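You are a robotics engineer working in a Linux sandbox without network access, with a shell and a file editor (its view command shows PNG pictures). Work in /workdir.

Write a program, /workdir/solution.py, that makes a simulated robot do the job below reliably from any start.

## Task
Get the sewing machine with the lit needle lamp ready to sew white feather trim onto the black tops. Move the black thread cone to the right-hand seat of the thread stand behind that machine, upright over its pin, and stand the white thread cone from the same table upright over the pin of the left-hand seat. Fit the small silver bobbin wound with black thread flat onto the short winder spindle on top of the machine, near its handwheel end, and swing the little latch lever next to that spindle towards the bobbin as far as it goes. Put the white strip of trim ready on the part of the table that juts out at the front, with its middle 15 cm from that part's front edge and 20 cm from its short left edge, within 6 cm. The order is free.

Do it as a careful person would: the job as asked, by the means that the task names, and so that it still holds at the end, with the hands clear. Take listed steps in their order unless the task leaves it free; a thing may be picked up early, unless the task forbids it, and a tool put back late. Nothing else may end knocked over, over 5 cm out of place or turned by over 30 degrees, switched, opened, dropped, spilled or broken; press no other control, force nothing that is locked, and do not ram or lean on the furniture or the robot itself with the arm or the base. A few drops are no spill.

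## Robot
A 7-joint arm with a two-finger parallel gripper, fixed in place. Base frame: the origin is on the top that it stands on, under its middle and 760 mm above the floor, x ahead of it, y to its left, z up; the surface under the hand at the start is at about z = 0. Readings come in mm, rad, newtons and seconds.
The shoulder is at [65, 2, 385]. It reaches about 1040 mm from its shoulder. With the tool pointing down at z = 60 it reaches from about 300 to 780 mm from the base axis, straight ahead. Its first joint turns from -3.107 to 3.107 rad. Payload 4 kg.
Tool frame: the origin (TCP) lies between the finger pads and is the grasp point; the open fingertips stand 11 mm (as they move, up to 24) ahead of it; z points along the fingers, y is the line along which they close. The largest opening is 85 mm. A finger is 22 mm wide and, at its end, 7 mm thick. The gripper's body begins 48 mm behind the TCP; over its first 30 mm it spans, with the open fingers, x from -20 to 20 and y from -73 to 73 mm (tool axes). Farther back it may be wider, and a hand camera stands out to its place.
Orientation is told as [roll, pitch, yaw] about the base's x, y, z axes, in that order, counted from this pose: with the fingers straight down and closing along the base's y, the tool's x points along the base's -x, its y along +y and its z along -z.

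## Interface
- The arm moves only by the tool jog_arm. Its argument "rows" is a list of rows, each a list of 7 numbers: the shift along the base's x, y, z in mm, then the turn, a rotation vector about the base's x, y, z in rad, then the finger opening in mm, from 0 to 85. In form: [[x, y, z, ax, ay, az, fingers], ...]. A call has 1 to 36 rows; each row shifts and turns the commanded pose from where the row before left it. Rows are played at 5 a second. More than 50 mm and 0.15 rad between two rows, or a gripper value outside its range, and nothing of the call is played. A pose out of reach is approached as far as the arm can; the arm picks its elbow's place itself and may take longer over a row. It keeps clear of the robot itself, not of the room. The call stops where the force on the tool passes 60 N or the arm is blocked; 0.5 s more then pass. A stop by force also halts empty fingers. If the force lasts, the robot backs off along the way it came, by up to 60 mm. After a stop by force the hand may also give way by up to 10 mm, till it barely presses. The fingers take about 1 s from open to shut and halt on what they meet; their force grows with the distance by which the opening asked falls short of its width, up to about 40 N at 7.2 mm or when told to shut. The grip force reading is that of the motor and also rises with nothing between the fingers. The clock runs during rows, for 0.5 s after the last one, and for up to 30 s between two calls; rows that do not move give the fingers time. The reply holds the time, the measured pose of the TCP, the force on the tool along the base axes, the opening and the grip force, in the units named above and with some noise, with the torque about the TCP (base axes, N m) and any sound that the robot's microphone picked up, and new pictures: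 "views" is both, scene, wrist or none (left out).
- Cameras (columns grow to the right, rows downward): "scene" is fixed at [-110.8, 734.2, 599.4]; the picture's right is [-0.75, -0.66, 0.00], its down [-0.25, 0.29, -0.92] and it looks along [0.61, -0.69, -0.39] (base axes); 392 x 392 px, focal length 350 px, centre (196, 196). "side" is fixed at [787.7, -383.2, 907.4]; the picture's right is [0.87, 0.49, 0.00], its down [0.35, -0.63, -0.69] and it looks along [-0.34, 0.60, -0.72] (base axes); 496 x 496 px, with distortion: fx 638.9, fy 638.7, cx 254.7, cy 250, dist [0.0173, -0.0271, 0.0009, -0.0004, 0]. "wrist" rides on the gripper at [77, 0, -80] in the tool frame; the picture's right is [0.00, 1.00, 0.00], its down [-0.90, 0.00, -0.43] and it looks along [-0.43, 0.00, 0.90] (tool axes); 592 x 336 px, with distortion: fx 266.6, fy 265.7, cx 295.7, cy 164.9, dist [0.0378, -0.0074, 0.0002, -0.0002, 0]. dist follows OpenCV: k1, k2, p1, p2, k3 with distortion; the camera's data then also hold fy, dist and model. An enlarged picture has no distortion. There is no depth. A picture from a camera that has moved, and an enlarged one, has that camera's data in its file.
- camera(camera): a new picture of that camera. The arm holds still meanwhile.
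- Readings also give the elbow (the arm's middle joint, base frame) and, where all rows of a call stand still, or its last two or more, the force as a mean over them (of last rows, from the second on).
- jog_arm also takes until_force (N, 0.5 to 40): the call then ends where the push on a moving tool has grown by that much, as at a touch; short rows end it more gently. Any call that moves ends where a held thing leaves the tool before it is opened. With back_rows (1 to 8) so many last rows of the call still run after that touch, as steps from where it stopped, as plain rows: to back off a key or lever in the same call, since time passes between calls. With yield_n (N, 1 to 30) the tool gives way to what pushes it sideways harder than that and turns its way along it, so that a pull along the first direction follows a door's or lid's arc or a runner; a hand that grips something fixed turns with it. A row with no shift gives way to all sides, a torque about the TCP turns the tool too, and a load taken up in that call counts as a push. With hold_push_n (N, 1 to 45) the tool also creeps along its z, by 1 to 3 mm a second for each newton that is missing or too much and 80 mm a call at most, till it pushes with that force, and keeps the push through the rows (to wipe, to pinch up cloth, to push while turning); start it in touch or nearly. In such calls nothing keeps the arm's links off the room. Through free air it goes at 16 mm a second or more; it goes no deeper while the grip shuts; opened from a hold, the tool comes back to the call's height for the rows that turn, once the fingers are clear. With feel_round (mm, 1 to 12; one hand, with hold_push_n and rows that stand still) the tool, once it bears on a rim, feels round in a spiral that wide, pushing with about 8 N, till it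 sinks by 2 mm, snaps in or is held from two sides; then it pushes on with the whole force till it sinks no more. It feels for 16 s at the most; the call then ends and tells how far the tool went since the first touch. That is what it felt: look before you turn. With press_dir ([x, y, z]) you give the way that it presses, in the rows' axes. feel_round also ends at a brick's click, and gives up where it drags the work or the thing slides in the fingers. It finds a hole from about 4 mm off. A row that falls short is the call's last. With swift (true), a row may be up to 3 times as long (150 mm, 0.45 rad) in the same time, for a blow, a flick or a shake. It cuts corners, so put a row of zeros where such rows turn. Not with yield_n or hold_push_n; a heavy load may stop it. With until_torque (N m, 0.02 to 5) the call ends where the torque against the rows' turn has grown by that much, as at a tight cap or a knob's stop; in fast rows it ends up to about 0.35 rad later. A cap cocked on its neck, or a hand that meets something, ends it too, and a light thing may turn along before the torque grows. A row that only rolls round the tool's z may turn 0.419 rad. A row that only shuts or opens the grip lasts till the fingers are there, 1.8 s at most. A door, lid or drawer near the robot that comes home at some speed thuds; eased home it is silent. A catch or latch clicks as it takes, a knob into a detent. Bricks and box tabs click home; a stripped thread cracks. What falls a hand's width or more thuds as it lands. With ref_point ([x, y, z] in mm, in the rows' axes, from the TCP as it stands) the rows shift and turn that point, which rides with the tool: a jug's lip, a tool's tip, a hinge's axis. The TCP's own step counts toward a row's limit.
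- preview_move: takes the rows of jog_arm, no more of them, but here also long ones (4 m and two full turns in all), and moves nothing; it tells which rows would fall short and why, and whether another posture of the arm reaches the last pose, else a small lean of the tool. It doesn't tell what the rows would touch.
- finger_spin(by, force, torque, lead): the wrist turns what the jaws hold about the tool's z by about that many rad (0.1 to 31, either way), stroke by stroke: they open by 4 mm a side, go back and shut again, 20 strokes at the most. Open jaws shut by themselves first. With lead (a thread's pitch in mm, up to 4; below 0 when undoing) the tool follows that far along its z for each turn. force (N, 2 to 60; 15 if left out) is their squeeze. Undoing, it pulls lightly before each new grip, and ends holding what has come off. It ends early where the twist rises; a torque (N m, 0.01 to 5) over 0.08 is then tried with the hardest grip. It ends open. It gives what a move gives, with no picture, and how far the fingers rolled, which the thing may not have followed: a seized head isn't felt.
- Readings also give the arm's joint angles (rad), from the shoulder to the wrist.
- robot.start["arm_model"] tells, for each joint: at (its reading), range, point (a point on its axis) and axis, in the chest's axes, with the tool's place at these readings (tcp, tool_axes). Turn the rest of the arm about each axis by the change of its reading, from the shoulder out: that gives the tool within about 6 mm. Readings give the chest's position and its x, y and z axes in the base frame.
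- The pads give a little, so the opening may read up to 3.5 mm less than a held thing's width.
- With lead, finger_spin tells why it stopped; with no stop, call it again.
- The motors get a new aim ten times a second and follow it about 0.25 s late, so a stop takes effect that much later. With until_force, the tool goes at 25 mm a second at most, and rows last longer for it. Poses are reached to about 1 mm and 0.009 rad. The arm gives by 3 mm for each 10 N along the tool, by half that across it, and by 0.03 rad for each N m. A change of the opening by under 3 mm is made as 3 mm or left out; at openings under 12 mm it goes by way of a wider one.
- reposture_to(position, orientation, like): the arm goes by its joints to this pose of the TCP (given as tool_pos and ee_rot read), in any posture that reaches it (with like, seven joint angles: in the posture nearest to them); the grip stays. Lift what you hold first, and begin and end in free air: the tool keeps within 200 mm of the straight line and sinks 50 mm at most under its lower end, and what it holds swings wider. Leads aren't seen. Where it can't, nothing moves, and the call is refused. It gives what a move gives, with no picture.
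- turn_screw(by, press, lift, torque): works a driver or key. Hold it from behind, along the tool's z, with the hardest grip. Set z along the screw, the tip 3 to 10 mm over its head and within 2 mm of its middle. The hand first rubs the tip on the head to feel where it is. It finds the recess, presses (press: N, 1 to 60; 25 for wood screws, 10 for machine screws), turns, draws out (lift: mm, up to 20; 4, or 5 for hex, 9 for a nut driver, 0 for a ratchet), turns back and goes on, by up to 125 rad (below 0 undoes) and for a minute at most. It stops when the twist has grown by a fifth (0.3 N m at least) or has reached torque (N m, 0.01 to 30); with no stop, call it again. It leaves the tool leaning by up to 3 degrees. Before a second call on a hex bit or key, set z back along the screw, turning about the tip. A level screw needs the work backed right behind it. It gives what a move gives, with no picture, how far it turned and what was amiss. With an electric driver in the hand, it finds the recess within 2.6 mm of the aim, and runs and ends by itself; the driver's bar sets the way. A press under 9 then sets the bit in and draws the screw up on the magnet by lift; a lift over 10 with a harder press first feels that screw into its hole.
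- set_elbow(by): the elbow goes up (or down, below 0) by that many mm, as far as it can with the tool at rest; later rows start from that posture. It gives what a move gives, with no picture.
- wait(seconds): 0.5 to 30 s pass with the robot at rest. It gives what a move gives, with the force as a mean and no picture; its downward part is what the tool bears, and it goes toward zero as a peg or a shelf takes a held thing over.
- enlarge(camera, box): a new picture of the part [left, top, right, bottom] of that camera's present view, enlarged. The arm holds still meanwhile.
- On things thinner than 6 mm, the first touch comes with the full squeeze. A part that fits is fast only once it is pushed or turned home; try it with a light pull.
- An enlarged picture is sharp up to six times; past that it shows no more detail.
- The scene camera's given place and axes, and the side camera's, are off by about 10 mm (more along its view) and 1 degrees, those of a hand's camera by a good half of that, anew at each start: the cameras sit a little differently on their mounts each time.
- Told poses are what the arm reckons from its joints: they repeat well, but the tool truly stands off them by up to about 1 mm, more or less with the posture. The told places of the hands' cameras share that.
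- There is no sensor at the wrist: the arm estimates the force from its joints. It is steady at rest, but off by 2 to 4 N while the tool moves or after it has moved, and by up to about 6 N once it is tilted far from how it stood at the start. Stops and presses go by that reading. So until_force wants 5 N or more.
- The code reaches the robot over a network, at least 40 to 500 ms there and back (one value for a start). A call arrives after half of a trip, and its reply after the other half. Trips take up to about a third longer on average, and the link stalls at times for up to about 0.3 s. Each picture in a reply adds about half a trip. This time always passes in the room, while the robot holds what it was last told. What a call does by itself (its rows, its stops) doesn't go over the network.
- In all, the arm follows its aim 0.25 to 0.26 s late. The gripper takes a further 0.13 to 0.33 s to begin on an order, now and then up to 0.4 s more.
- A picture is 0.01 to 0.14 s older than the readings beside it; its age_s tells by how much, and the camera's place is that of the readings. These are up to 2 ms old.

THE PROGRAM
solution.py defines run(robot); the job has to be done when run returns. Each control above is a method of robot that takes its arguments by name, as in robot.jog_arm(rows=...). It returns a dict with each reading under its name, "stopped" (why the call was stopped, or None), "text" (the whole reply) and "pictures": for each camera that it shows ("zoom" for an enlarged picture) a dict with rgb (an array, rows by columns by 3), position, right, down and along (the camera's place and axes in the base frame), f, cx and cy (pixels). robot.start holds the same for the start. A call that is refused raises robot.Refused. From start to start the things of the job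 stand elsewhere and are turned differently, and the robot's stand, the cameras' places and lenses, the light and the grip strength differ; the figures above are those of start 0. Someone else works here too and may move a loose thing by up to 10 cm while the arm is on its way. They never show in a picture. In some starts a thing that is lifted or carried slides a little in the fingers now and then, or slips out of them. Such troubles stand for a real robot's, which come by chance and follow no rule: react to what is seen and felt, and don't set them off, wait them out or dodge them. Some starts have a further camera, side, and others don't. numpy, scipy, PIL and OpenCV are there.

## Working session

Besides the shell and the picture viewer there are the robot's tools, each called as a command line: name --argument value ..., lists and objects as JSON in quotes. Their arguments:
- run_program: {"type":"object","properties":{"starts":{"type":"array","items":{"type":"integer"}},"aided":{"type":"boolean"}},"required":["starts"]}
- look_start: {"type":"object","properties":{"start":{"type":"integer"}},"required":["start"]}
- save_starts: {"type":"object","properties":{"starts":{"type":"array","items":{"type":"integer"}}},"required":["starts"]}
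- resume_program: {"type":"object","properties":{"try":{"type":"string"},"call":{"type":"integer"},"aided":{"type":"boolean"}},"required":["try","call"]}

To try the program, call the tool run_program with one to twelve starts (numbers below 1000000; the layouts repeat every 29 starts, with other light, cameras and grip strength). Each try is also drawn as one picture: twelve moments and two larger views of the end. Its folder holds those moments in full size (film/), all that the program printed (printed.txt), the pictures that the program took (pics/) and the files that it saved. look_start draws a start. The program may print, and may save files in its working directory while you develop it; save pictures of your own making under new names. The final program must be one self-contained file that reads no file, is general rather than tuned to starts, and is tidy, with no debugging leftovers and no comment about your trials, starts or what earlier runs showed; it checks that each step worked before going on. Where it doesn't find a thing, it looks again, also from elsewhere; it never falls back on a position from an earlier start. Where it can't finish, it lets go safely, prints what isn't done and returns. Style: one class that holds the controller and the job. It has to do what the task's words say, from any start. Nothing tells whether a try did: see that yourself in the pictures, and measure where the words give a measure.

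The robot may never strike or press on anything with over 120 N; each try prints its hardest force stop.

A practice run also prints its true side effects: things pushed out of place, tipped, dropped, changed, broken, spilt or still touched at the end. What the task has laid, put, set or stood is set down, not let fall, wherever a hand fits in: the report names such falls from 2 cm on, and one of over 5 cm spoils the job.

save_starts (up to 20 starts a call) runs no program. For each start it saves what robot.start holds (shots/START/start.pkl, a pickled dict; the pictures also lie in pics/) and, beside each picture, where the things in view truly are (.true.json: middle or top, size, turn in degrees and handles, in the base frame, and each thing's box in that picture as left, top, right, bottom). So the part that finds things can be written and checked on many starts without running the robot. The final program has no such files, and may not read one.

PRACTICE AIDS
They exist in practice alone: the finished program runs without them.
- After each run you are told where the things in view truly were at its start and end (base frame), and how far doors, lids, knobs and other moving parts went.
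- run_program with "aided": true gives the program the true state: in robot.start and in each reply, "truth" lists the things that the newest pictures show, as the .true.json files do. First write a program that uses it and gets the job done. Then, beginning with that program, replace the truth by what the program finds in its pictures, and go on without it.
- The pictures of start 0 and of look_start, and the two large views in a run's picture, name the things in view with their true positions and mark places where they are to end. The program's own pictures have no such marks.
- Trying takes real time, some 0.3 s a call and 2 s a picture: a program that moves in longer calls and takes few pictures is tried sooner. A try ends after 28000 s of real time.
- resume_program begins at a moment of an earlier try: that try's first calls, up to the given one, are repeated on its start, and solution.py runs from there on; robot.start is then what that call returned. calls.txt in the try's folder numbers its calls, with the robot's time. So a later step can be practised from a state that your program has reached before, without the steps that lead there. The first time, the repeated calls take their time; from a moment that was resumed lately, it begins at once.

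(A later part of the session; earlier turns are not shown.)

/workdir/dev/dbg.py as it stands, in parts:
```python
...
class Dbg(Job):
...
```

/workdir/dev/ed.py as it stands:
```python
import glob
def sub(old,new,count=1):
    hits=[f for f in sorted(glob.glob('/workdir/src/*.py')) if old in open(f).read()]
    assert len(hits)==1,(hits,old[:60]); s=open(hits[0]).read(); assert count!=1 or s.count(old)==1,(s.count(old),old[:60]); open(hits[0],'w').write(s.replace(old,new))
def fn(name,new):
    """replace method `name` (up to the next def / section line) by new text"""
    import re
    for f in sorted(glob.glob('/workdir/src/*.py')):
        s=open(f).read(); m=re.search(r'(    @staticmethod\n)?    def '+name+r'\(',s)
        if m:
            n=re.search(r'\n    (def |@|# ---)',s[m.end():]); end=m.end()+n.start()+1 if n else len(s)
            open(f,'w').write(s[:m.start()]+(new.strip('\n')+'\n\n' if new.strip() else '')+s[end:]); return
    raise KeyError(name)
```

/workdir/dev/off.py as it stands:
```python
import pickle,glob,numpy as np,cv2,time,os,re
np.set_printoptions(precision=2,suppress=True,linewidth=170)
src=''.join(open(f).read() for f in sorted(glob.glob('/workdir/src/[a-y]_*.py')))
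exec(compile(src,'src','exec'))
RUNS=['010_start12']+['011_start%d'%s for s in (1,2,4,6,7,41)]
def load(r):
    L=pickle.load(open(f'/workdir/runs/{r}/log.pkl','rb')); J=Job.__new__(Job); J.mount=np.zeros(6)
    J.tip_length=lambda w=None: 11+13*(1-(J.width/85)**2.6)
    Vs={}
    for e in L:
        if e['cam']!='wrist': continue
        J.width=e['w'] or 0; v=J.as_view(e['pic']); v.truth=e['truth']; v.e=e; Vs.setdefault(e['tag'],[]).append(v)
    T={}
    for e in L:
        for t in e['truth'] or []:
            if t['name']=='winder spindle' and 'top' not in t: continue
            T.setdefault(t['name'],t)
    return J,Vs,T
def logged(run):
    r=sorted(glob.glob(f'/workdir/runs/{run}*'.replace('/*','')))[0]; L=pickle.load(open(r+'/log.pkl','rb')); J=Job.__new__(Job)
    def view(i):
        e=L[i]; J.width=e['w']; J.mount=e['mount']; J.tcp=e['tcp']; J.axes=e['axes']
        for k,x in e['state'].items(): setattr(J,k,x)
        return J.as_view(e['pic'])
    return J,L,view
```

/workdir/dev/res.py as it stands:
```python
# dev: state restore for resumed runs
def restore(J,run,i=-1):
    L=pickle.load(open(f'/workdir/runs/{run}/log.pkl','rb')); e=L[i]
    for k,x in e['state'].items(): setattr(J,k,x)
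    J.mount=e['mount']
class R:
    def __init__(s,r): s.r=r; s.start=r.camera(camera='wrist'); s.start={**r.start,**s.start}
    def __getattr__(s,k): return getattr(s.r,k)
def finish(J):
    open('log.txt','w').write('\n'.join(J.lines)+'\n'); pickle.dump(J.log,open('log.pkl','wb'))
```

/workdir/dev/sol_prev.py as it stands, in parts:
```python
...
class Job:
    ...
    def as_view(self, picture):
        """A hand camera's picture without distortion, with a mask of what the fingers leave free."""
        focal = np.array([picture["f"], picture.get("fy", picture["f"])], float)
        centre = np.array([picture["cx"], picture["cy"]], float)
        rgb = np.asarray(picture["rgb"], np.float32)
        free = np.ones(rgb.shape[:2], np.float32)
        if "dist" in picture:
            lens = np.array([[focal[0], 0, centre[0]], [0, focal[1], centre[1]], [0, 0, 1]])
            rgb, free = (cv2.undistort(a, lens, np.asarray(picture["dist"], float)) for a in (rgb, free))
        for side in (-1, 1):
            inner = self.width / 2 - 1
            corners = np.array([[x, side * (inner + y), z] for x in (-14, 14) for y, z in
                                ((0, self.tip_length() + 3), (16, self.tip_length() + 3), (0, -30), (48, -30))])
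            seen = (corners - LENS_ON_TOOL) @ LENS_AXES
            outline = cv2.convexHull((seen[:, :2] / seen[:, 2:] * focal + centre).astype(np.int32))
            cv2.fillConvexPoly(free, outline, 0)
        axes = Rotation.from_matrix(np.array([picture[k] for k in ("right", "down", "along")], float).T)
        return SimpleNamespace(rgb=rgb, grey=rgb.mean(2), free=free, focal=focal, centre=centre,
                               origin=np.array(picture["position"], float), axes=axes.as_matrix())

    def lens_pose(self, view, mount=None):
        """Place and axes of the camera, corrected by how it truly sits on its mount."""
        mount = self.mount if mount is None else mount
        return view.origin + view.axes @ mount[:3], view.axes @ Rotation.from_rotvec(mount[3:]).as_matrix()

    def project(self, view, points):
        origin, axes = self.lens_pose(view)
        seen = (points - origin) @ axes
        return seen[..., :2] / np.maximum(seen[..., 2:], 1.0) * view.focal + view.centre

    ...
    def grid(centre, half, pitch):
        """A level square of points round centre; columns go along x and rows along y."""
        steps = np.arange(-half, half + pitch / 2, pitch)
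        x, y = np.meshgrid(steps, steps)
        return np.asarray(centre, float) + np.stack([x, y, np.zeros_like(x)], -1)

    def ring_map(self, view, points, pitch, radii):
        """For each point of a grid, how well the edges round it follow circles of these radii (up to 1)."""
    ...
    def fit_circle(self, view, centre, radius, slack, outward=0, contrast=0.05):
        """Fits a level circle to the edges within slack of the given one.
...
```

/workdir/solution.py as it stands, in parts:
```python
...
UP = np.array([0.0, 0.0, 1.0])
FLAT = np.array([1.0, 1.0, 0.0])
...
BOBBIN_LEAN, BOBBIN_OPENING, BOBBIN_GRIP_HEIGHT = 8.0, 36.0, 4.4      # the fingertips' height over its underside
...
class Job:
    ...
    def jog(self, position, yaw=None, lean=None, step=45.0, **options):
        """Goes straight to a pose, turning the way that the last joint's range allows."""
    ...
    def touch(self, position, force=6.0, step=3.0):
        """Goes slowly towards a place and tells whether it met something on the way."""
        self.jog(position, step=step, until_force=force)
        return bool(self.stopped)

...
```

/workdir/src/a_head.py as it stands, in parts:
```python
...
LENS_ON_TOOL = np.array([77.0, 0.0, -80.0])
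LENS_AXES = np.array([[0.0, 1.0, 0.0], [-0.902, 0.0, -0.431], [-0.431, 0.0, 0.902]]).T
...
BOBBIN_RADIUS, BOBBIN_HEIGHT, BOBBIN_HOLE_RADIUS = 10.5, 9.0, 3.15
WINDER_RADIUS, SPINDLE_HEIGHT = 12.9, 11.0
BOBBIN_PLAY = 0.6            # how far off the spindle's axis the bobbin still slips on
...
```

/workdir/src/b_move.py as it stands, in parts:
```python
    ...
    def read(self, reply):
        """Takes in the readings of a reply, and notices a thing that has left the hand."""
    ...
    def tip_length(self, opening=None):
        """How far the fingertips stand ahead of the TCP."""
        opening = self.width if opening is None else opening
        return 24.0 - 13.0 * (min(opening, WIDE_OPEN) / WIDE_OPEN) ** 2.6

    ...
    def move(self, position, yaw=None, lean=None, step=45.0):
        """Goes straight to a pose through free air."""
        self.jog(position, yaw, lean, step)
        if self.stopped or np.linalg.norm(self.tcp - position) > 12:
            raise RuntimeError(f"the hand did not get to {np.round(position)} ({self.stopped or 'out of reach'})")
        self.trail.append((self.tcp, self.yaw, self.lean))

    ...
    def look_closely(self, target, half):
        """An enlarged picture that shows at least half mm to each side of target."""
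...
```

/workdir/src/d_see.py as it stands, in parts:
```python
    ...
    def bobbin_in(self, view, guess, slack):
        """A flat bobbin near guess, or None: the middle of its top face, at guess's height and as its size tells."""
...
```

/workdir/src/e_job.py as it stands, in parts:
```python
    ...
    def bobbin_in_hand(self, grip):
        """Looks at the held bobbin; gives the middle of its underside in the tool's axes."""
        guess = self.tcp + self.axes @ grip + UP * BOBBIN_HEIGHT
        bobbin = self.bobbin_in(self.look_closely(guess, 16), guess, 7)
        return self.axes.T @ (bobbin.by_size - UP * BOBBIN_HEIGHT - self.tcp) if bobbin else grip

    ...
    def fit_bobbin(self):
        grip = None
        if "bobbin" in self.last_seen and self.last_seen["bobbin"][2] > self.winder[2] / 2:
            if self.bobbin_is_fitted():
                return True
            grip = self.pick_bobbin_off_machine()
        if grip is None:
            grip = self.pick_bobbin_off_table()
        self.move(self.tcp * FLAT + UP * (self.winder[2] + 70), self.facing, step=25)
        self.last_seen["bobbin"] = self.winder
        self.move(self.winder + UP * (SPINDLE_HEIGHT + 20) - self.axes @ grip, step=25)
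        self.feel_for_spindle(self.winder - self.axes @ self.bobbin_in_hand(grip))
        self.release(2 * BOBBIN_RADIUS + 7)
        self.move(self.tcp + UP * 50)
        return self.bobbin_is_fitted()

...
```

```bash
cd /workdir/dev; cat > t31.py <<'EOF'
from off import *
rows=[]
for f in sorted(sum([glob.glob(f'/workdir/runs/{a}*/log.txt') for a in ('044','047','050')],[])):
    run=f.split('/')[-2]; T=open(f).read().splitlines()
    P=[np.array(eval(re.search(r'\[[^\]]*\]',l).group())) for l in T if 'feel_for_spindle touch' in l]
    if not P: continue
    J,L,view=logged(run)
    ih=[i for i,e in enumerate(L) if e['tag']=='bobbin_in_hand'][-2:]
    k=[i for i,l in enumerate(T) if f'PIC {ih[0]} ' in l][0]
    g=[l for l in T[:k] if 'grasp fingers' in l][-1]; gz=eval(re.search(r'\[[^\]]*\]',g).group())[2]
    s=f'{run} {len(P)-1}'; row=[]
    for i in ih:
        v=view(i); guess=J.tcp+J.axes@np.array([1,0,27.4]); guess[2]=J.tcp[2]-gz+9
        b=J.bobbin_in(v,guess,7); top=b.top if b else guess
        for R,o,c in ((BOBBIN_HOLE_RADIUS,1,0.015),(BOBBIN_HOLE_RADIUS,0,0.015),(BOBBIN_RADIUS,0,0.01)):
            p,r,sh=J.fit_circle(v,top,R,1.2,o,c); q=J.axes.T@(p-J.tcp); s+=f' | {q[0]:.2f} {q[1]:.2f} r{r:.2f} {sh:.2f}'; row.append([q[0],q[1],r,sh])
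    # where the bobbin's top would be, seated, against the winder
    v=view(ih[1]); d=P[-1]+(p-J.tcp)-J.winder
    print(s,'|| %.1f %.1f'%(d@J.back,d@J.left)); rows.append((row,[d@J.back,d@J.left,J.winder[2]-226]))
A=np.array([r[0] for r in rows]); D=np.array([r[1] for r in rows])
for k,n in enumerate(('hole+','hole0','rim')): print(n,'repeat',(A[:,k]-A[:,k+3]).std(0)/2**.5,'mean r',A[:,[k,k+3],2].mean().round(3),A[:,[k,k+3],2].std().round(3),'vs rim',(A[:,[k,k+3],:2]-A[:,[2,5],:2]).mean((0,1)))
print(D.mean(0),D.std(0),np.corrcoef(D.T)[0])
EOF
python t31.py
```

```text
044_start100 0 | -0.91 1.91 r3.13 0.81 | -0.90 1.91 r3.13 0.93 | -0.88 1.90 r10.39 0.65 | -1.01 0.85 r3.14 0.82 | -1.00 0.85 r3.14 0.90 | -0.64 0.70 r10.77 0.62 || -0.4 -0.5
044_start90 2 | -1.20 -0.16 r3.19 0.79 | -1.19 -0.16 r3.20 0.93 | -1.21 -0.24 r10.69 0.68 | -1.52 0.02 r3.23 0.81 | -1.51 0.01 r3.24 0.92 | -1.53 -0.07 r10.73 0.67 || 1.5 0.1
044_start91 2 | -0.31 -0.21 r3.15 1.00 | -0.31 -0.21 r3.15 1.00 | 0.02 -0.33 r10.81 0.60 | -0.10 -0.38 r3.16 0.76 | -0.10 -0.38 r3.16 0.96 | 0.24 -0.44 r10.75 0.61 || 0.2 -0.1
044_start92 1 | -1.09 0.48 r3.19 0.79 | -1.09 0.48 r3.19 0.86 | -1.10 0.45 r10.67 0.47 | -0.97 0.43 r3.16 0.78 | -0.99 0.43 r3.15 0.92 | -0.56 0.42 r10.69 0.51 || 1.6 0.4
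044_start93 0 | -1.16 -0.83 r3.17 1.00 | -1.16 -0.83 r3.17 1.00 | -0.79 -1.02 r10.91 0.57 | -0.92 -0.89 r3.17 0.78 | -0.92 -0.89 r3.18 0.99 | -0.88 -0.94 r10.60 0.56 || 0.8 -0.1
044_start95 6 | -0.69 0.14 r3.21 0.97 | -0.69 0.14 r3.21 0.97 | -0.30 0.14 r10.81 0.72 | -0.92 0.05 r3.22 0.89 | -0.92 0.05 r3.22 0.97 | -0.57 -0.05 r10.79 0.71 || 0.0 0.1
044_start96 0 | 0.42 -0.30 r3.17 1.00 | 0.42 -0.30 r3.17 1.00 | 0.83 -0.39 r10.93 0.53 | 0.32 -0.49 r3.19 0.76 | 0.33 -0.49 r3.20 0.93 | 0.33 -0.51 r10.63 0.53 || 1.8 -0.2
044_start97 0 | -1.69 -0.97 r3.20 0.83 | -1.69 -0.97 r3.20 0.96 | -1.67 -1.03 r10.67 0.65 | -1.85 -1.26 r3.22 0.79 | -1.84 -1.27 r3.22 0.94 | -1.78 -1.36 r10.78 0.54 || 2.2 -0.7
044_start98 0 | 0.01 0.33 r3.16 1.00 | 0.01 0.33 r3.16 1.00 | 0.39 0.28 r10.74 0.58 | 0.07 0.35 r3.17 0.78 | 0.08 0.34 r3.18 0.89 | 0.45 0.32 r10.80 0.56 || 0.4 0.4
047_start101 4 | -1.04 0.64 r3.17 1.00 | -1.04 0.64 r3.17 1.00 | -0.62 0.73 r10.86 0.56 | -1.15 0.39 r3.17 0.81 | -1.15 0.39 r3.17 0.94 | -0.75 0.38 r10.86 0.54 || 0.3 -0.5
047_start102 0 | -1.17 -0.64 r3.19 1.00 | -1.17 -0.64 r3.19 1.00 | -0.79 -0.76 r10.95 0.62 | -1.00 -0.94 r3.19 0.82 | -0.99 -0.94 r3.19 0.93 | -0.63 -1.15 r10.92 0.64 || 0.8 -0.6
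047_start103 1 | 0.09 -0.42 r3.16 1.00 | 0.09 -0.42 r3.16 1.00 | 0.42 -0.52 r10.84 0.68 | -0.46 -0.98 r3.17 0.85 | -0.46 -0.98 r3.17 0.97 | -0.13 -1.01 r10.85 0.68 || 0.7 -0.2
047_start104 0 | -0.05 0.91 r3.18 0.61 | -0.05 0.91 r3.18 0.61 | 0.30 0.46 r11.03 0.53 | -0.52 1.03 r3.22 0.32 | -0.52 1.03 r3.21 0.43 | -0.51 0.77 r10.75 0.47 || 1.1 0.2
047_start105 0 | -0.06 -0.92 r3.17 0.96 | -0.06 -0.92 r3.17 0.96 | -0.06 -0.91 r10.65 0.68 | -0.83 -1.04 r3.18 0.76 | -0.80 -1.04 r3.19 0.83 | -0.43 -1.05 r10.94 0.67 || 0.9 -0.1
047_start106 1 | 0.40 0.27 r3.20 0.61 | 0.40 0.27 r3.20 0.61 | 0.47 0.25 r10.71 0.51 | -0.63 -0.27 r3.20 0.36 | -0.60 -0.24 r3.23 0.44 | -0.20 -0.18 r11.08 0.50 || 1.4 0.1
047_start107 0 | 0.17 -0.22 r3.18 1.00 | 0.17 -0.22 r3.18 1.00 | 0.54 -0.17 r10.89 0.69 | 0.22 -0.02 r3.20 0.76 | 0.22 -0.02 r3.20 0.93 | 0.26 -0.06 r10.61 0.68 || 1.7 0.6
047_start108 0 | -0.41 -0.34 r3.13 0.86 | -0.41 -0.34 r3.13 0.86 | -0.04 -0.52 r10.78 0.64 | -0.45 -0.37 r3.13 0.78 | -0.45 -0.37 r3.13 0.90 | -0.05 -0.55 r10.78 0.61 || -0.8 0.4
047_start109 0 | -1.90 -0.34 r3.24 1.00 | -1.90 -0.34 r3.24 1.00 | -1.54 -0.23 r11.13 0.67 | -1.76 -0.46 r3.21 0.82 | -1.75 -0.47 r3.21 0.90 | -1.73 -0.40 r10.73 0.67 || 1.4 0.6
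047_start110 0 | -1.70 0.68 r3.22 0.82 | -1.70 0.68 r3.21 0.93 | -1.70 0.59 r10.65 0.54 | -1.93 0.80 r3.21 0.81 | -1.93 0.80 r3.21 0.90 | -1.90 0.80 r10.74 0.53 || 2.2 0.6
047_start111 0 | -0.32 -0.60 r3.17 1.00 | -0.31 -0.60 r3.17 1.00 | 0.13 -0.50 r10.83 0.54 | 0.49 -1.07 r3.16 0.78 | 0.49 -1.07 r3.16 0.97 | 0.91 -1.01 r10.78 0.53 || -0.4 -0.4
047_start112 0 | 1.03 -0.45 r3.21 0.86 | 1.03 -0.45 r3.21 0.86 | 1.02 -0.69 r10.48 0.68 | 0.13 -0.73 r3.23 0.78 | 0.15 -0.73 r3.24 0.94 | 0.51 -0.61 r10.96 0.67 || 1.5 0.2
050_start114 0 | -0.18 -0.56 r3.22 0.75 | -0.17 -0.56 r3.22 0.94 | -0.19 -0.65 r10.77 0.68 | -0.30 -0.79 r3.25 0.78 | -0.29 -0.79 r3.25 0.90 | -0.28 -0.86 r10.91 0.69 || 2.5 0.2
050_start121 0 | -0.37 0.70 r3.15 1.00 | -0.37 0.70 r3.15 1.00 | -0.01 0.78 r10.84 0.64 | -1.10 0.43 r3.19 0.88 | -1.10 0.43 r3.19 0.94 | -1.09 0.48 r10.62 0.62 || 1.0 0.3
hole+ repeat [0.29 0.19 0.01 0.07] mean r 3.185 0.029 vs rim [-0.23  0.05]
hole0 repeat [0.29 0.19 0.01 0.04] mean r 3.187 0.031 vs rim [-0.23  0.05]
rim repeat [0.29 0.22 0.16 0.02] mean r 10.784 0.142 vs rim [0. 0.]
[0.97 0.03 0.74] [0.86 0.38 0.61] [1.   0.27 0.84]
```

```bash
cd /workdir; cat > dev/x7.py <<'EOF'
def run(robot):
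    J=Dbg(R(robot)); run=open('/workdir/dev/which.txt').read().strip(); restore(J,run)
    J.opening=0.0; J.held=J.width; J.yaw,J.lean=J.facing,BOBBIN_LEAN
    rng=np.random.default_rng(0); base=J.tcp.copy(); E=[]
    for k in range(14):
        aim=base+UP*20+rng.normal(size=3)*FLAT; e=[]
        J.jog(J.tcp+UP*8)
        J.jog(aim+UP*5); e.append(J.tcp-aim)
        if k%2:
            J.jog(aim+UP*2,step=1.5); e.append(J.tcp-aim)
            J.read(robot.wait(seconds=0.5)); e.append(J.tcp-aim)
        J.touch(aim-UP*1,step=1.5); e.append(J.tcp-aim)
        J.read(robot.wait(seconds=0.5)); e.append(J.tcp-aim)
        J.touch(aim-UP*11,step=1.5); e.append(J.tcp-aim)
        print(k,' | '.join('%.1f %.1f'%(x[0],x[1]) for x in e))
    finish(J)
EOF
cat src/[a-z]_*.py dev/dbg.py dev/res.py dev/x7.py > solution.py
```

```text
(no output)
```

resume_program --try "049_start121" --call 119 --aided false

```text
start 121: the program ran to its end; ended at 306 s after 85 calls; force stops 0; side effects: bobbin black is still touched; picture: runs/052_start121/film.png
truly, at the start (base frame, mm): thread cone middle [725.0, 32.0, 318.0], turned -135.0 degrees; thread stand second seat top [583.0, -67.0, 260.0], turned -135.0 degrees; thread cone middle [279.0, 371.0, 58.0], turned 79.0 degrees; thread stand first seat top [725.0, 32.0, 260.0], turned -135.0 degrees; bobbin middle [367.0, 401.0, 5.0], turned 79.0 degrees; winder spindle top [647.0, 272.0, 226.0], turned -135.0 degrees; bobbin winder latch middle [629.0, 248.0, 233.0], turned to 0.0 degrees (shut 0.0, open 26.0); feather trim middle [212.0, 141.0, 1.0], its own corners [[114.0, 222.0, 1.0], [296.0, 46.0, 2.0], [315.0, 70.0, 1.0], [137.0, 241.0, 1.0]], 100% lying open; sewing table front strip top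 [134.0, 120.0, 0.0], turned -135.0 degrees; handwheel middle [547.0, 172.0, 150.0], turned to 0.0 degrees (shut 0.0, open 360.0)
truly, at the end (base frame, mm): thread cone middle [584.0, -67.0, 318.0], turned -135.0 degrees; thread stand second seat top [583.0, -67.0, 260.0], turned -135.0 degrees; thread cone middle [725.0, 31.0, 318.0], turned 80.0 degrees; thread stand first seat top [725.0, 32.0, 260.0], turned -135.0 degrees; bobbin middle [648.0, 272.0, 269.0], turned 68.0 degrees; winder spindle top [647.0, 272.0, 226.0], turned -135.0 degrees; bobbin winder latch middle [629.0, 248.0, 233.0], turned to 0.0 degrees (shut 0.0, open 26.0); feather trim middle [212.0, 141.0, 1.0], its own corners [[114.0, 222.0, 1.0], [296.0, 46.0, 2.0], [315.0, 70.0, 1.0], [137.0, 241.0, 1.0]], 100% lying open; sewing table front strip top [134.0, 120.0, 0.0], turned -135.0 degrees; winder spindle middle [647.0, 272.0, 225.0], turned to 0.0 degrees (shut 0.0, open 360.0); sew button middle [606.0, 321.0, 176.0], slid to -0.0 (shut 0.0, open 3.0); needle lamp button middle [585.0, 300.0, 176.0], slid to -0.0 (shut 0.0, open 3.0); power switch middle [561.0, 277.0, 176.0], turned to 14.0 degrees (shut -14.0, open 14.0); handwheel middle [547.0, 172.0, 150.0], turned to 0.0 degrees (shut 0.0, open 360.0); stitch length dial middle [582.0, 295.0, 98.0], turned to 0.0 degrees (shut -90.0, open 90.0); pre-tension knob middle [760.0, 462.0, 188.0], turned to 90.0 degrees (shut 0.0, open 180.0)
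truly, parts that move: bobbin winder latch turns from 0 (shut) to 26 (open) degrees: 0 at the start, 0 to 0 on the way, 0 at the end; handwheel turns from 0 (shut) to 360 (open) degrees: 0 at the start, 0 to 0 on the way, 0 at the end; winder spindle turns from 0 (shut) to 360 (open) degrees: 0 at the start, 0 to 0 on the way, 0 at the end; sew button slides from 0 (shut) to 3 (open) mm: -0 at the start, -0 to -0 on the way, -0 at the end; needle lamp button slides from 0 (shut) to 3 (open) mm: -0 at the start, -0 to -0 on the way, -0 at the end; power switch turns from -14 (shut) to 14 (open) degrees: 14 at the start, 14 to 14 on the way, 14 at the end; stitch length dial turns from -90 (shut) to 90 (open) degrees: 0 at the start, 0 to 0 on the way, 0 at the end; pre-tension knob turns from 0 (shut) to 180 (open) degrees: 90 at the start, 90 to 90 on the way, 90 at the end
0 0.1 -0.3 | 0.5 0.6 | 0.3 0.8 | 0.3 0.0
1 -0.0 0.7 | 0.5 -0.7 | 0.5 -0.6 | -0.6 0.3 | -0.6 0.3 | 0.2 0.2
2 0.3 0.1 | 0.1 0.2 | 0.2 -0.0 | 0.5 -0.3
3 -0.6 0.4 | 0.8 -0.2 | 0.6 0.0 | 0.1 -0.3 | -0.0 -0.1 | -0.5 0.0
4 0.2 0.2 | 0.5 0.6 | 0.5 0.7 | -0.5 -0.6
5 0.1 0.1 | 0.0 0.2 | 0.0 0.2 | 0.2 -0.5 | 0.2 -0.4 | -0.2 -0.7
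6 0.1 -0.2 | -0.0 0.4 | -0.0 0.4 | 0.1 -0.7
7 -0.5 -0.1 | 0.7 0.1 | 0.6 0.1 | -0.7 0.6 | -0.6 0.6 | 0.1 -0.3
8 0.4 0.2 | 0.2 -0.5 | 0.2 -0.5 | 0.3 0.8
9 -0.1 0.5 | -0.3 -0.5 | -0.4 -0.5 | 0.0 -0.2 | 0.0 -0.3 | 0.4 -0.0
10 -0.1 0.6 | -0.7 -0.4 | -0.6 -0.3 | 0.3 -0.2
11 -0.3 -0.1 | -0.0 -0.2 | 0.1 -0.1 | 0.7 0.2 | 0.7 0.2 | -0.0 -0.1
12 -0.8 -0.5 | 0.3 0.7 | 0.3 0.7 | 0.5 -0.5
13 -0.3 -0.6 | -0.3 0.3 | -0.3 0.2 | 0.1 -0.0 | 0.0 -0.0 | -0.3 -0.1
```

```bash
cd /workdir/dev; cp -r ../src bak/src_049; cat > e18.py <<'EOF'
from ed import *
fn('feel_for_spindle','''
    def sight_spindle(self, home, felt):
        """Looks past the held bobbin at the winder, and corrects home: the TCP's place with the bobbin fitted.

        Till the height of home has been felt, the bobbin's size tells how far it is from the camera.
        """
        self.move(home + UP * (SPINDLE_HEIGHT + 20), step=25)
        top = self.winder + UP * BOBBIN_HEIGHT + self.tcp - home
        view = self.look_closely((top + self.winder) / 2, 28)
        bobbin = self.bobbin_in(view, top, 7)
        winder, _, share = self.fit_circle(view, self.winder, WINDER_RADIUS, 4, outward=-1, contrast=0.1)
        if not bobbin or share < 0.5:
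            return home
        return self.tcp + winder + UP * BOBBIN_HEIGHT - (bobbin.top if felt else bobbin.by_size)

    def feel_for_spindle(self, home):
        """Lowers the held bobbin onto the spindle, on which the TCP should get down to about home.

        Each place where it lands on the spindle's tip is ruled out, and the likeliest place left is tried next.
        """
        offsets = self.grid(np.zeros(3), 6, 0.2)
        odds = (2 + (offsets @ self.back) ** 2 + (offsets @ self.left / 0.6) ** 2) ** -3
        home = self.sight_spindle(home, felt=False)
        for _ in range(25):
            aim = home + offsets[np.unravel_index(cv2.GaussianBlur(odds, (0, 0), 2.5).argmax(), odds.shape)]
            self.jog(aim + UP * (SPINDLE_HEIGHT + 4))
            # Every move ends a little off by chance, so only half of the last one's miss is made up for.
            self.touch((aim + self.tcp) / 2 * FLAT + UP * (aim[2] - 6), step=1.0)
            if self.tcp[2] < home[2] + SPINDLE_HEIGHT / 2:
                return
            landed = self.tcp - UP * SPINDLE_HEIGHT
            home = self.sight_spindle(home * FLAT + landed * UP, felt=True)
            odds[np.linalg.norm(home + offsets - landed, axis=2) < BOBBIN_PLAY] *= 0.2
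        raise RuntimeError("it does not go onto the spindle")
''')
sub('''        self.move(self.winder + UP * (SPINDLE_HEIGHT + 20) - self.axes @ grip, step=25)
        self.feel_for_spindle(self.winder - self.axes @ self.bobbin_in_hand(grip))
''','''        self.feel_for_spindle(self.winder - self.axes @ grip)
''')
EOF
python e18.py; cat > t32.py <<'EOF'
from off import *
for run in ('047_start104','047_start106','047_start101','044_start92','047_start110'):
    T=open(f'/workdir/runs/{run}/log.txt').read().splitlines()
    J,L,view=logged(run)
    ih=[i for i,e in enumerate(L) if e['tag']=='bobbin_in_hand'][-2:]
    for i in ih:
        v=view(i); guess=J.tcp+J.axes@np.array([1,0,27.4])+UP*9
        pitch=0.2; points=J.grid(guess,19.5,pitch); sc=(0.9,0.95,1,1.05,1.1)
        holes,rims=(np.array([J.ring_map(v,points,pitch,[r*s]) for s in sc]) for r in (BOBBIN_HOLE_RADIUS,BOBBIN_RADIUS))
        best=np.unravel_index((holes+rims).argmax(),holes.shape); s=f'{run} {holes[best]:.2f} {rims[best]:.2f}'
        for o,c in ((1,0.015),(0,0.015),(1,0.007),(0,0.007),(0,0.004)):
            p,r,sh=J.fit_circle(v,points[best[1:]],3.15*sc[best[0]],1.2,o,c); q=J.axes.T@(p-J.tcp); s+=f' | {q[0]:.2f} {q[1]:.2f} r{r:.2f} {sh:.2f}'
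        print(s)
EOF
python t32.py
```

```text
047_start104 0.53 0.40 | 0.23 0.94 r3.17 0.61 | 0.23 0.94 r3.17 0.61 | 0.23 0.94 r3.17 0.61 | 0.23 0.94 r3.17 0.61 | 0.23 0.94 r3.17 0.61
047_start104 0.38 0.33 | -0.25 1.09 r3.18 0.43 | -0.24 1.07 r3.20 0.54 | -0.25 1.09 r3.18 0.43 | -0.24 1.07 r3.20 0.56 | -0.24 1.07 r3.20 0.56
047_start106 0.50 0.29 | 1.52 0.15 r3.15 0.60 | 1.52 0.15 r3.15 0.60 | 1.52 0.15 r3.15 0.60 | 1.52 0.15 r3.15 0.60 | 1.52 0.15 r3.15 0.60
047_start106 0.37 0.36 | 0.49 -0.38 r3.17 0.43 | 0.51 -0.37 r3.18 0.51 | 0.50 -0.38 r3.17 0.43 | 0.49 -0.39 r3.17 0.54 | 0.49 -0.39 r3.17 0.58
047_start101 0.92 0.45 | -1.01 0.64 r3.17 1.00 | -1.01 0.64 r3.17 1.00 | -1.01 0.64 r3.17 1.00 | -1.01 0.64 r3.17 1.00 | -1.01 0.64 r3.17 1.00
047_start101 0.73 0.40 | -1.13 0.39 r3.17 0.81 | -1.13 0.39 r3.18 0.93 | -1.14 0.39 r3.17 0.82 | -1.13 0.39 r3.18 0.97 | -1.13 0.39 r3.18 0.97
044_start92 0.72 0.25 | -0.89 0.48 r3.18 0.78 | -0.88 0.48 r3.19 0.85 | -0.89 0.48 r3.18 0.79 | -0.88 0.49 r3.18 0.94 | -0.89 0.49 r3.18 0.97
044_start92 0.75 0.35 | -0.77 0.43 r3.15 0.78 | -0.79 0.43 r3.14 0.92 | -0.77 0.43 r3.15 0.78 | -0.79 0.43 r3.14 0.93 | -0.79 0.43 r3.14 0.94
047_start110 0.64 0.45 | -0.96 0.67 r3.19 0.81 | -0.96 0.67 r3.18 0.90 | -0.96 0.67 r3.18 0.85 | -0.96 0.67 r3.18 0.99 | -0.96 0.67 r3.18 0.99
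047_start110 0.70 0.37 | -1.17 0.79 r3.18 0.79 | -1.16 0.79 r3.18 0.88 | -1.17 0.79 r3.18 0.79 | -1.16 0.79 r3.18 0.89 | -1.16 0.79 r3.18 0.89
```

```bash
cd /workdir/dev; cat > e19.py <<'EOF'
from ed import *
sub('''        for side in (-1, 1):
            inner = self.width / 2 - 1
            corners = np.array([[x, side * (inner + y), z] for x in (-14, 14) for y, z in
                                ((0, self.tip_length() + 3), (16, self.tip_length() + 3), (0, -30), (48, -30))])
            seen = (corners - LENS_ON_TOOL) @ LENS_AXES
            outline = cv2.convexHull((seen[:, :2] / seen[:, 2:] * focal + centre).astype(np.int32))
            cv2.fillConvexPoly(free, outline, 0)
        axes = Rotation.from_matrix(np.array([picture[k] for k in ("right", "down", "along")], float).T)
        return SimpleNamespace(rgb=rgb, grey=rgb.mean(2), free=free, focal=focal, centre=centre,
                               origin=np.array(picture["position"], float), axes=axes.as_matrix())
''','''        axes = Rotation.from_matrix(np.array([picture[k] for k in ("right", "down", "along")], float).T)
        view = SimpleNamespace(rgb=rgb, grey=rgb.mean(2), free=free, focal=focal, centre=centre,
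                               origin=np.array(picture["position"], float), axes=axes.as_matrix())
        for side in (-1, 1):
            inner = self.width / 2 - 1
            corners = np.array([[x, side * (inner + y), z] for x in (-14, 14) for y, z in
                                ((0, self.tip_length() + 3), (16, self.tip_length() + 3), (0, -30), (48, -30))])
            outline = self.project(view, self.tcp + corners @ self.axes.T)
            cv2.fillConvexPoly(free, cv2.convexHull(outline.astype(np.int32)), 0)
        return view
''')
EOF
cat > t33.py <<'EOF'
from off import *
import sys
ims=[]
for run in ('047_start104','047_start106','047_start103'):
    J,L,view=logged(run)
    for i in ([i for i,e in enumerate(L) if e['tag']=='bobbin_in_hand'][-1],[i for i,e in enumerate(L) if e['tag']=='look_from_each'][-1]):
        v=view(i); im=v.rgb[...,::-1].copy(); im[...,2]+=70*(v.free<0.5); ims.append(cv2.resize(np.clip(im,0,255).astype(np.uint8),(444,252)))
    print(run,J.axes.T@(v.origin-J.tcp),J.mount[:3])
cv2.imwrite(sys.argv[1],np.hstack([np.vstack(ims[k:k+2]) for k in (0,2,4)]))
EOF
python t33.py b.png; python e19.py; python t33.py a.png; python t32.py | cut -c1-90; python -c "
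import cv2,numpy as np; cv2.imwrite('a.png',np.vstack([cv2.imread('b.png'),cv2.imread('a.png')]))"
```

```text
047_start104 [ 77.11   0.81 -80.92] [7.15 3.99 2.45]
047_start106 [ 76.53   0.   -80.84] [-8.02  2.38  4.08]
047_start103 [ 76.96  -0.49 -79.69] [  4.28   6.95 -13.47]
047_start104 [ 77.11   0.81 -80.92] [7.15 3.99 2.45]
047_start106 [ 76.53   0.   -80.84] [-8.02  2.38  4.08]
047_start103 [ 76.96  -0.49 -79.69] [  4.28   6.95 -13.47]
047_start104 0.93 0.46 | 0.22 0.95 r3.16 1.00 | 0.22 0.95 r3.16 1.00 | 0.22 0.95 r3.16 1.0
047_start104 0.76 0.39 | -0.24 1.08 r3.19 0.76 | -0.23 1.08 r3.19 0.96 | -0.24 1.08 r3.19 
047_start106 0.91 0.40 | 1.51 0.13 r3.14 1.00 | 1.51 0.13 r3.14 1.00 | 1.51 0.13 r3.14 1.0
047_start106 0.67 0.43 | 0.49 -0.39 r3.16 0.81 | 0.50 -0.39 r3.17 0.89 | 0.49 -0.39 r3.16 
047_start101 0.92 0.45 | -1.01 0.64 r3.17 1.00 | -1.01 0.64 r3.17 1.00 | -1.01 0.64 r3.17 
047_start101 0.73 0.41 | -1.13 0.39 r3.17 0.81 | -1.13 0.39 r3.18 0.93 | -1.14 0.39 r3.17 
044_start92 0.72 0.25 | -0.89 0.48 r3.18 0.78 | -0.88 0.48 r3.19 0.85 | -0.89 0.48 r3.18 0
044_start92 0.75 0.36 | -0.77 0.43 r3.15 0.78 | -0.79 0.43 r3.14 0.92 | -0.77 0.43 r3.15 0
047_start110 0.65 0.44 | -0.96 0.67 r3.18 0.83 | -0.96 0.67 r3.18 0.94 | -0.96 0.67 r3.18 
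047_start110 0.70 0.37 | -1.17 0.79 r3.18 0.79 | -1.16 0.79 r3.18 0.88 | -1.17 0.79 r3.18 
```

View /workdir/dev/a.png

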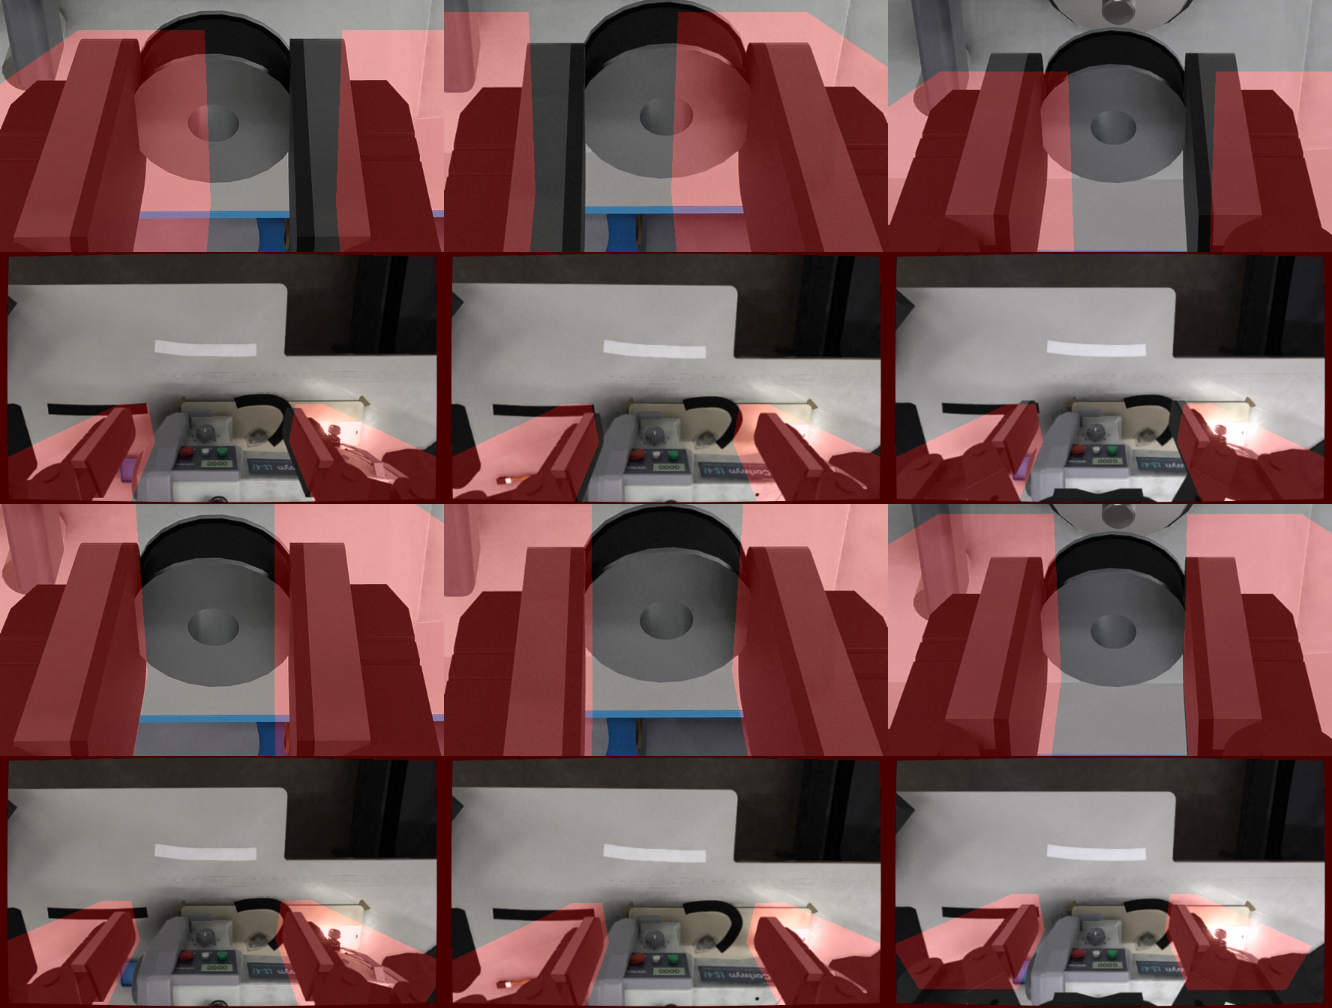

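```bash
cd /workdir; cat dev/mk.sh; wc -l src/*.py; ls runs | tail -8
```

```text
cd /workdir; cat src/[a-z]_*.py > solution.py; [ "$1" = d ] && cat dev/dbg.py >> solution.py; python -m py_compile solution.py && wc -l solution.py
   85 src/a_head.py
  181 src/b_move.py
  122 src/c_geom.py
  215 src/d_see.py
  508 src/e_job.py
    4 src/z_run.py
 1115 total
049_start121
049_start122
049_start123
049_start124
050_start114
050_start121
051_start121
052_start121
```

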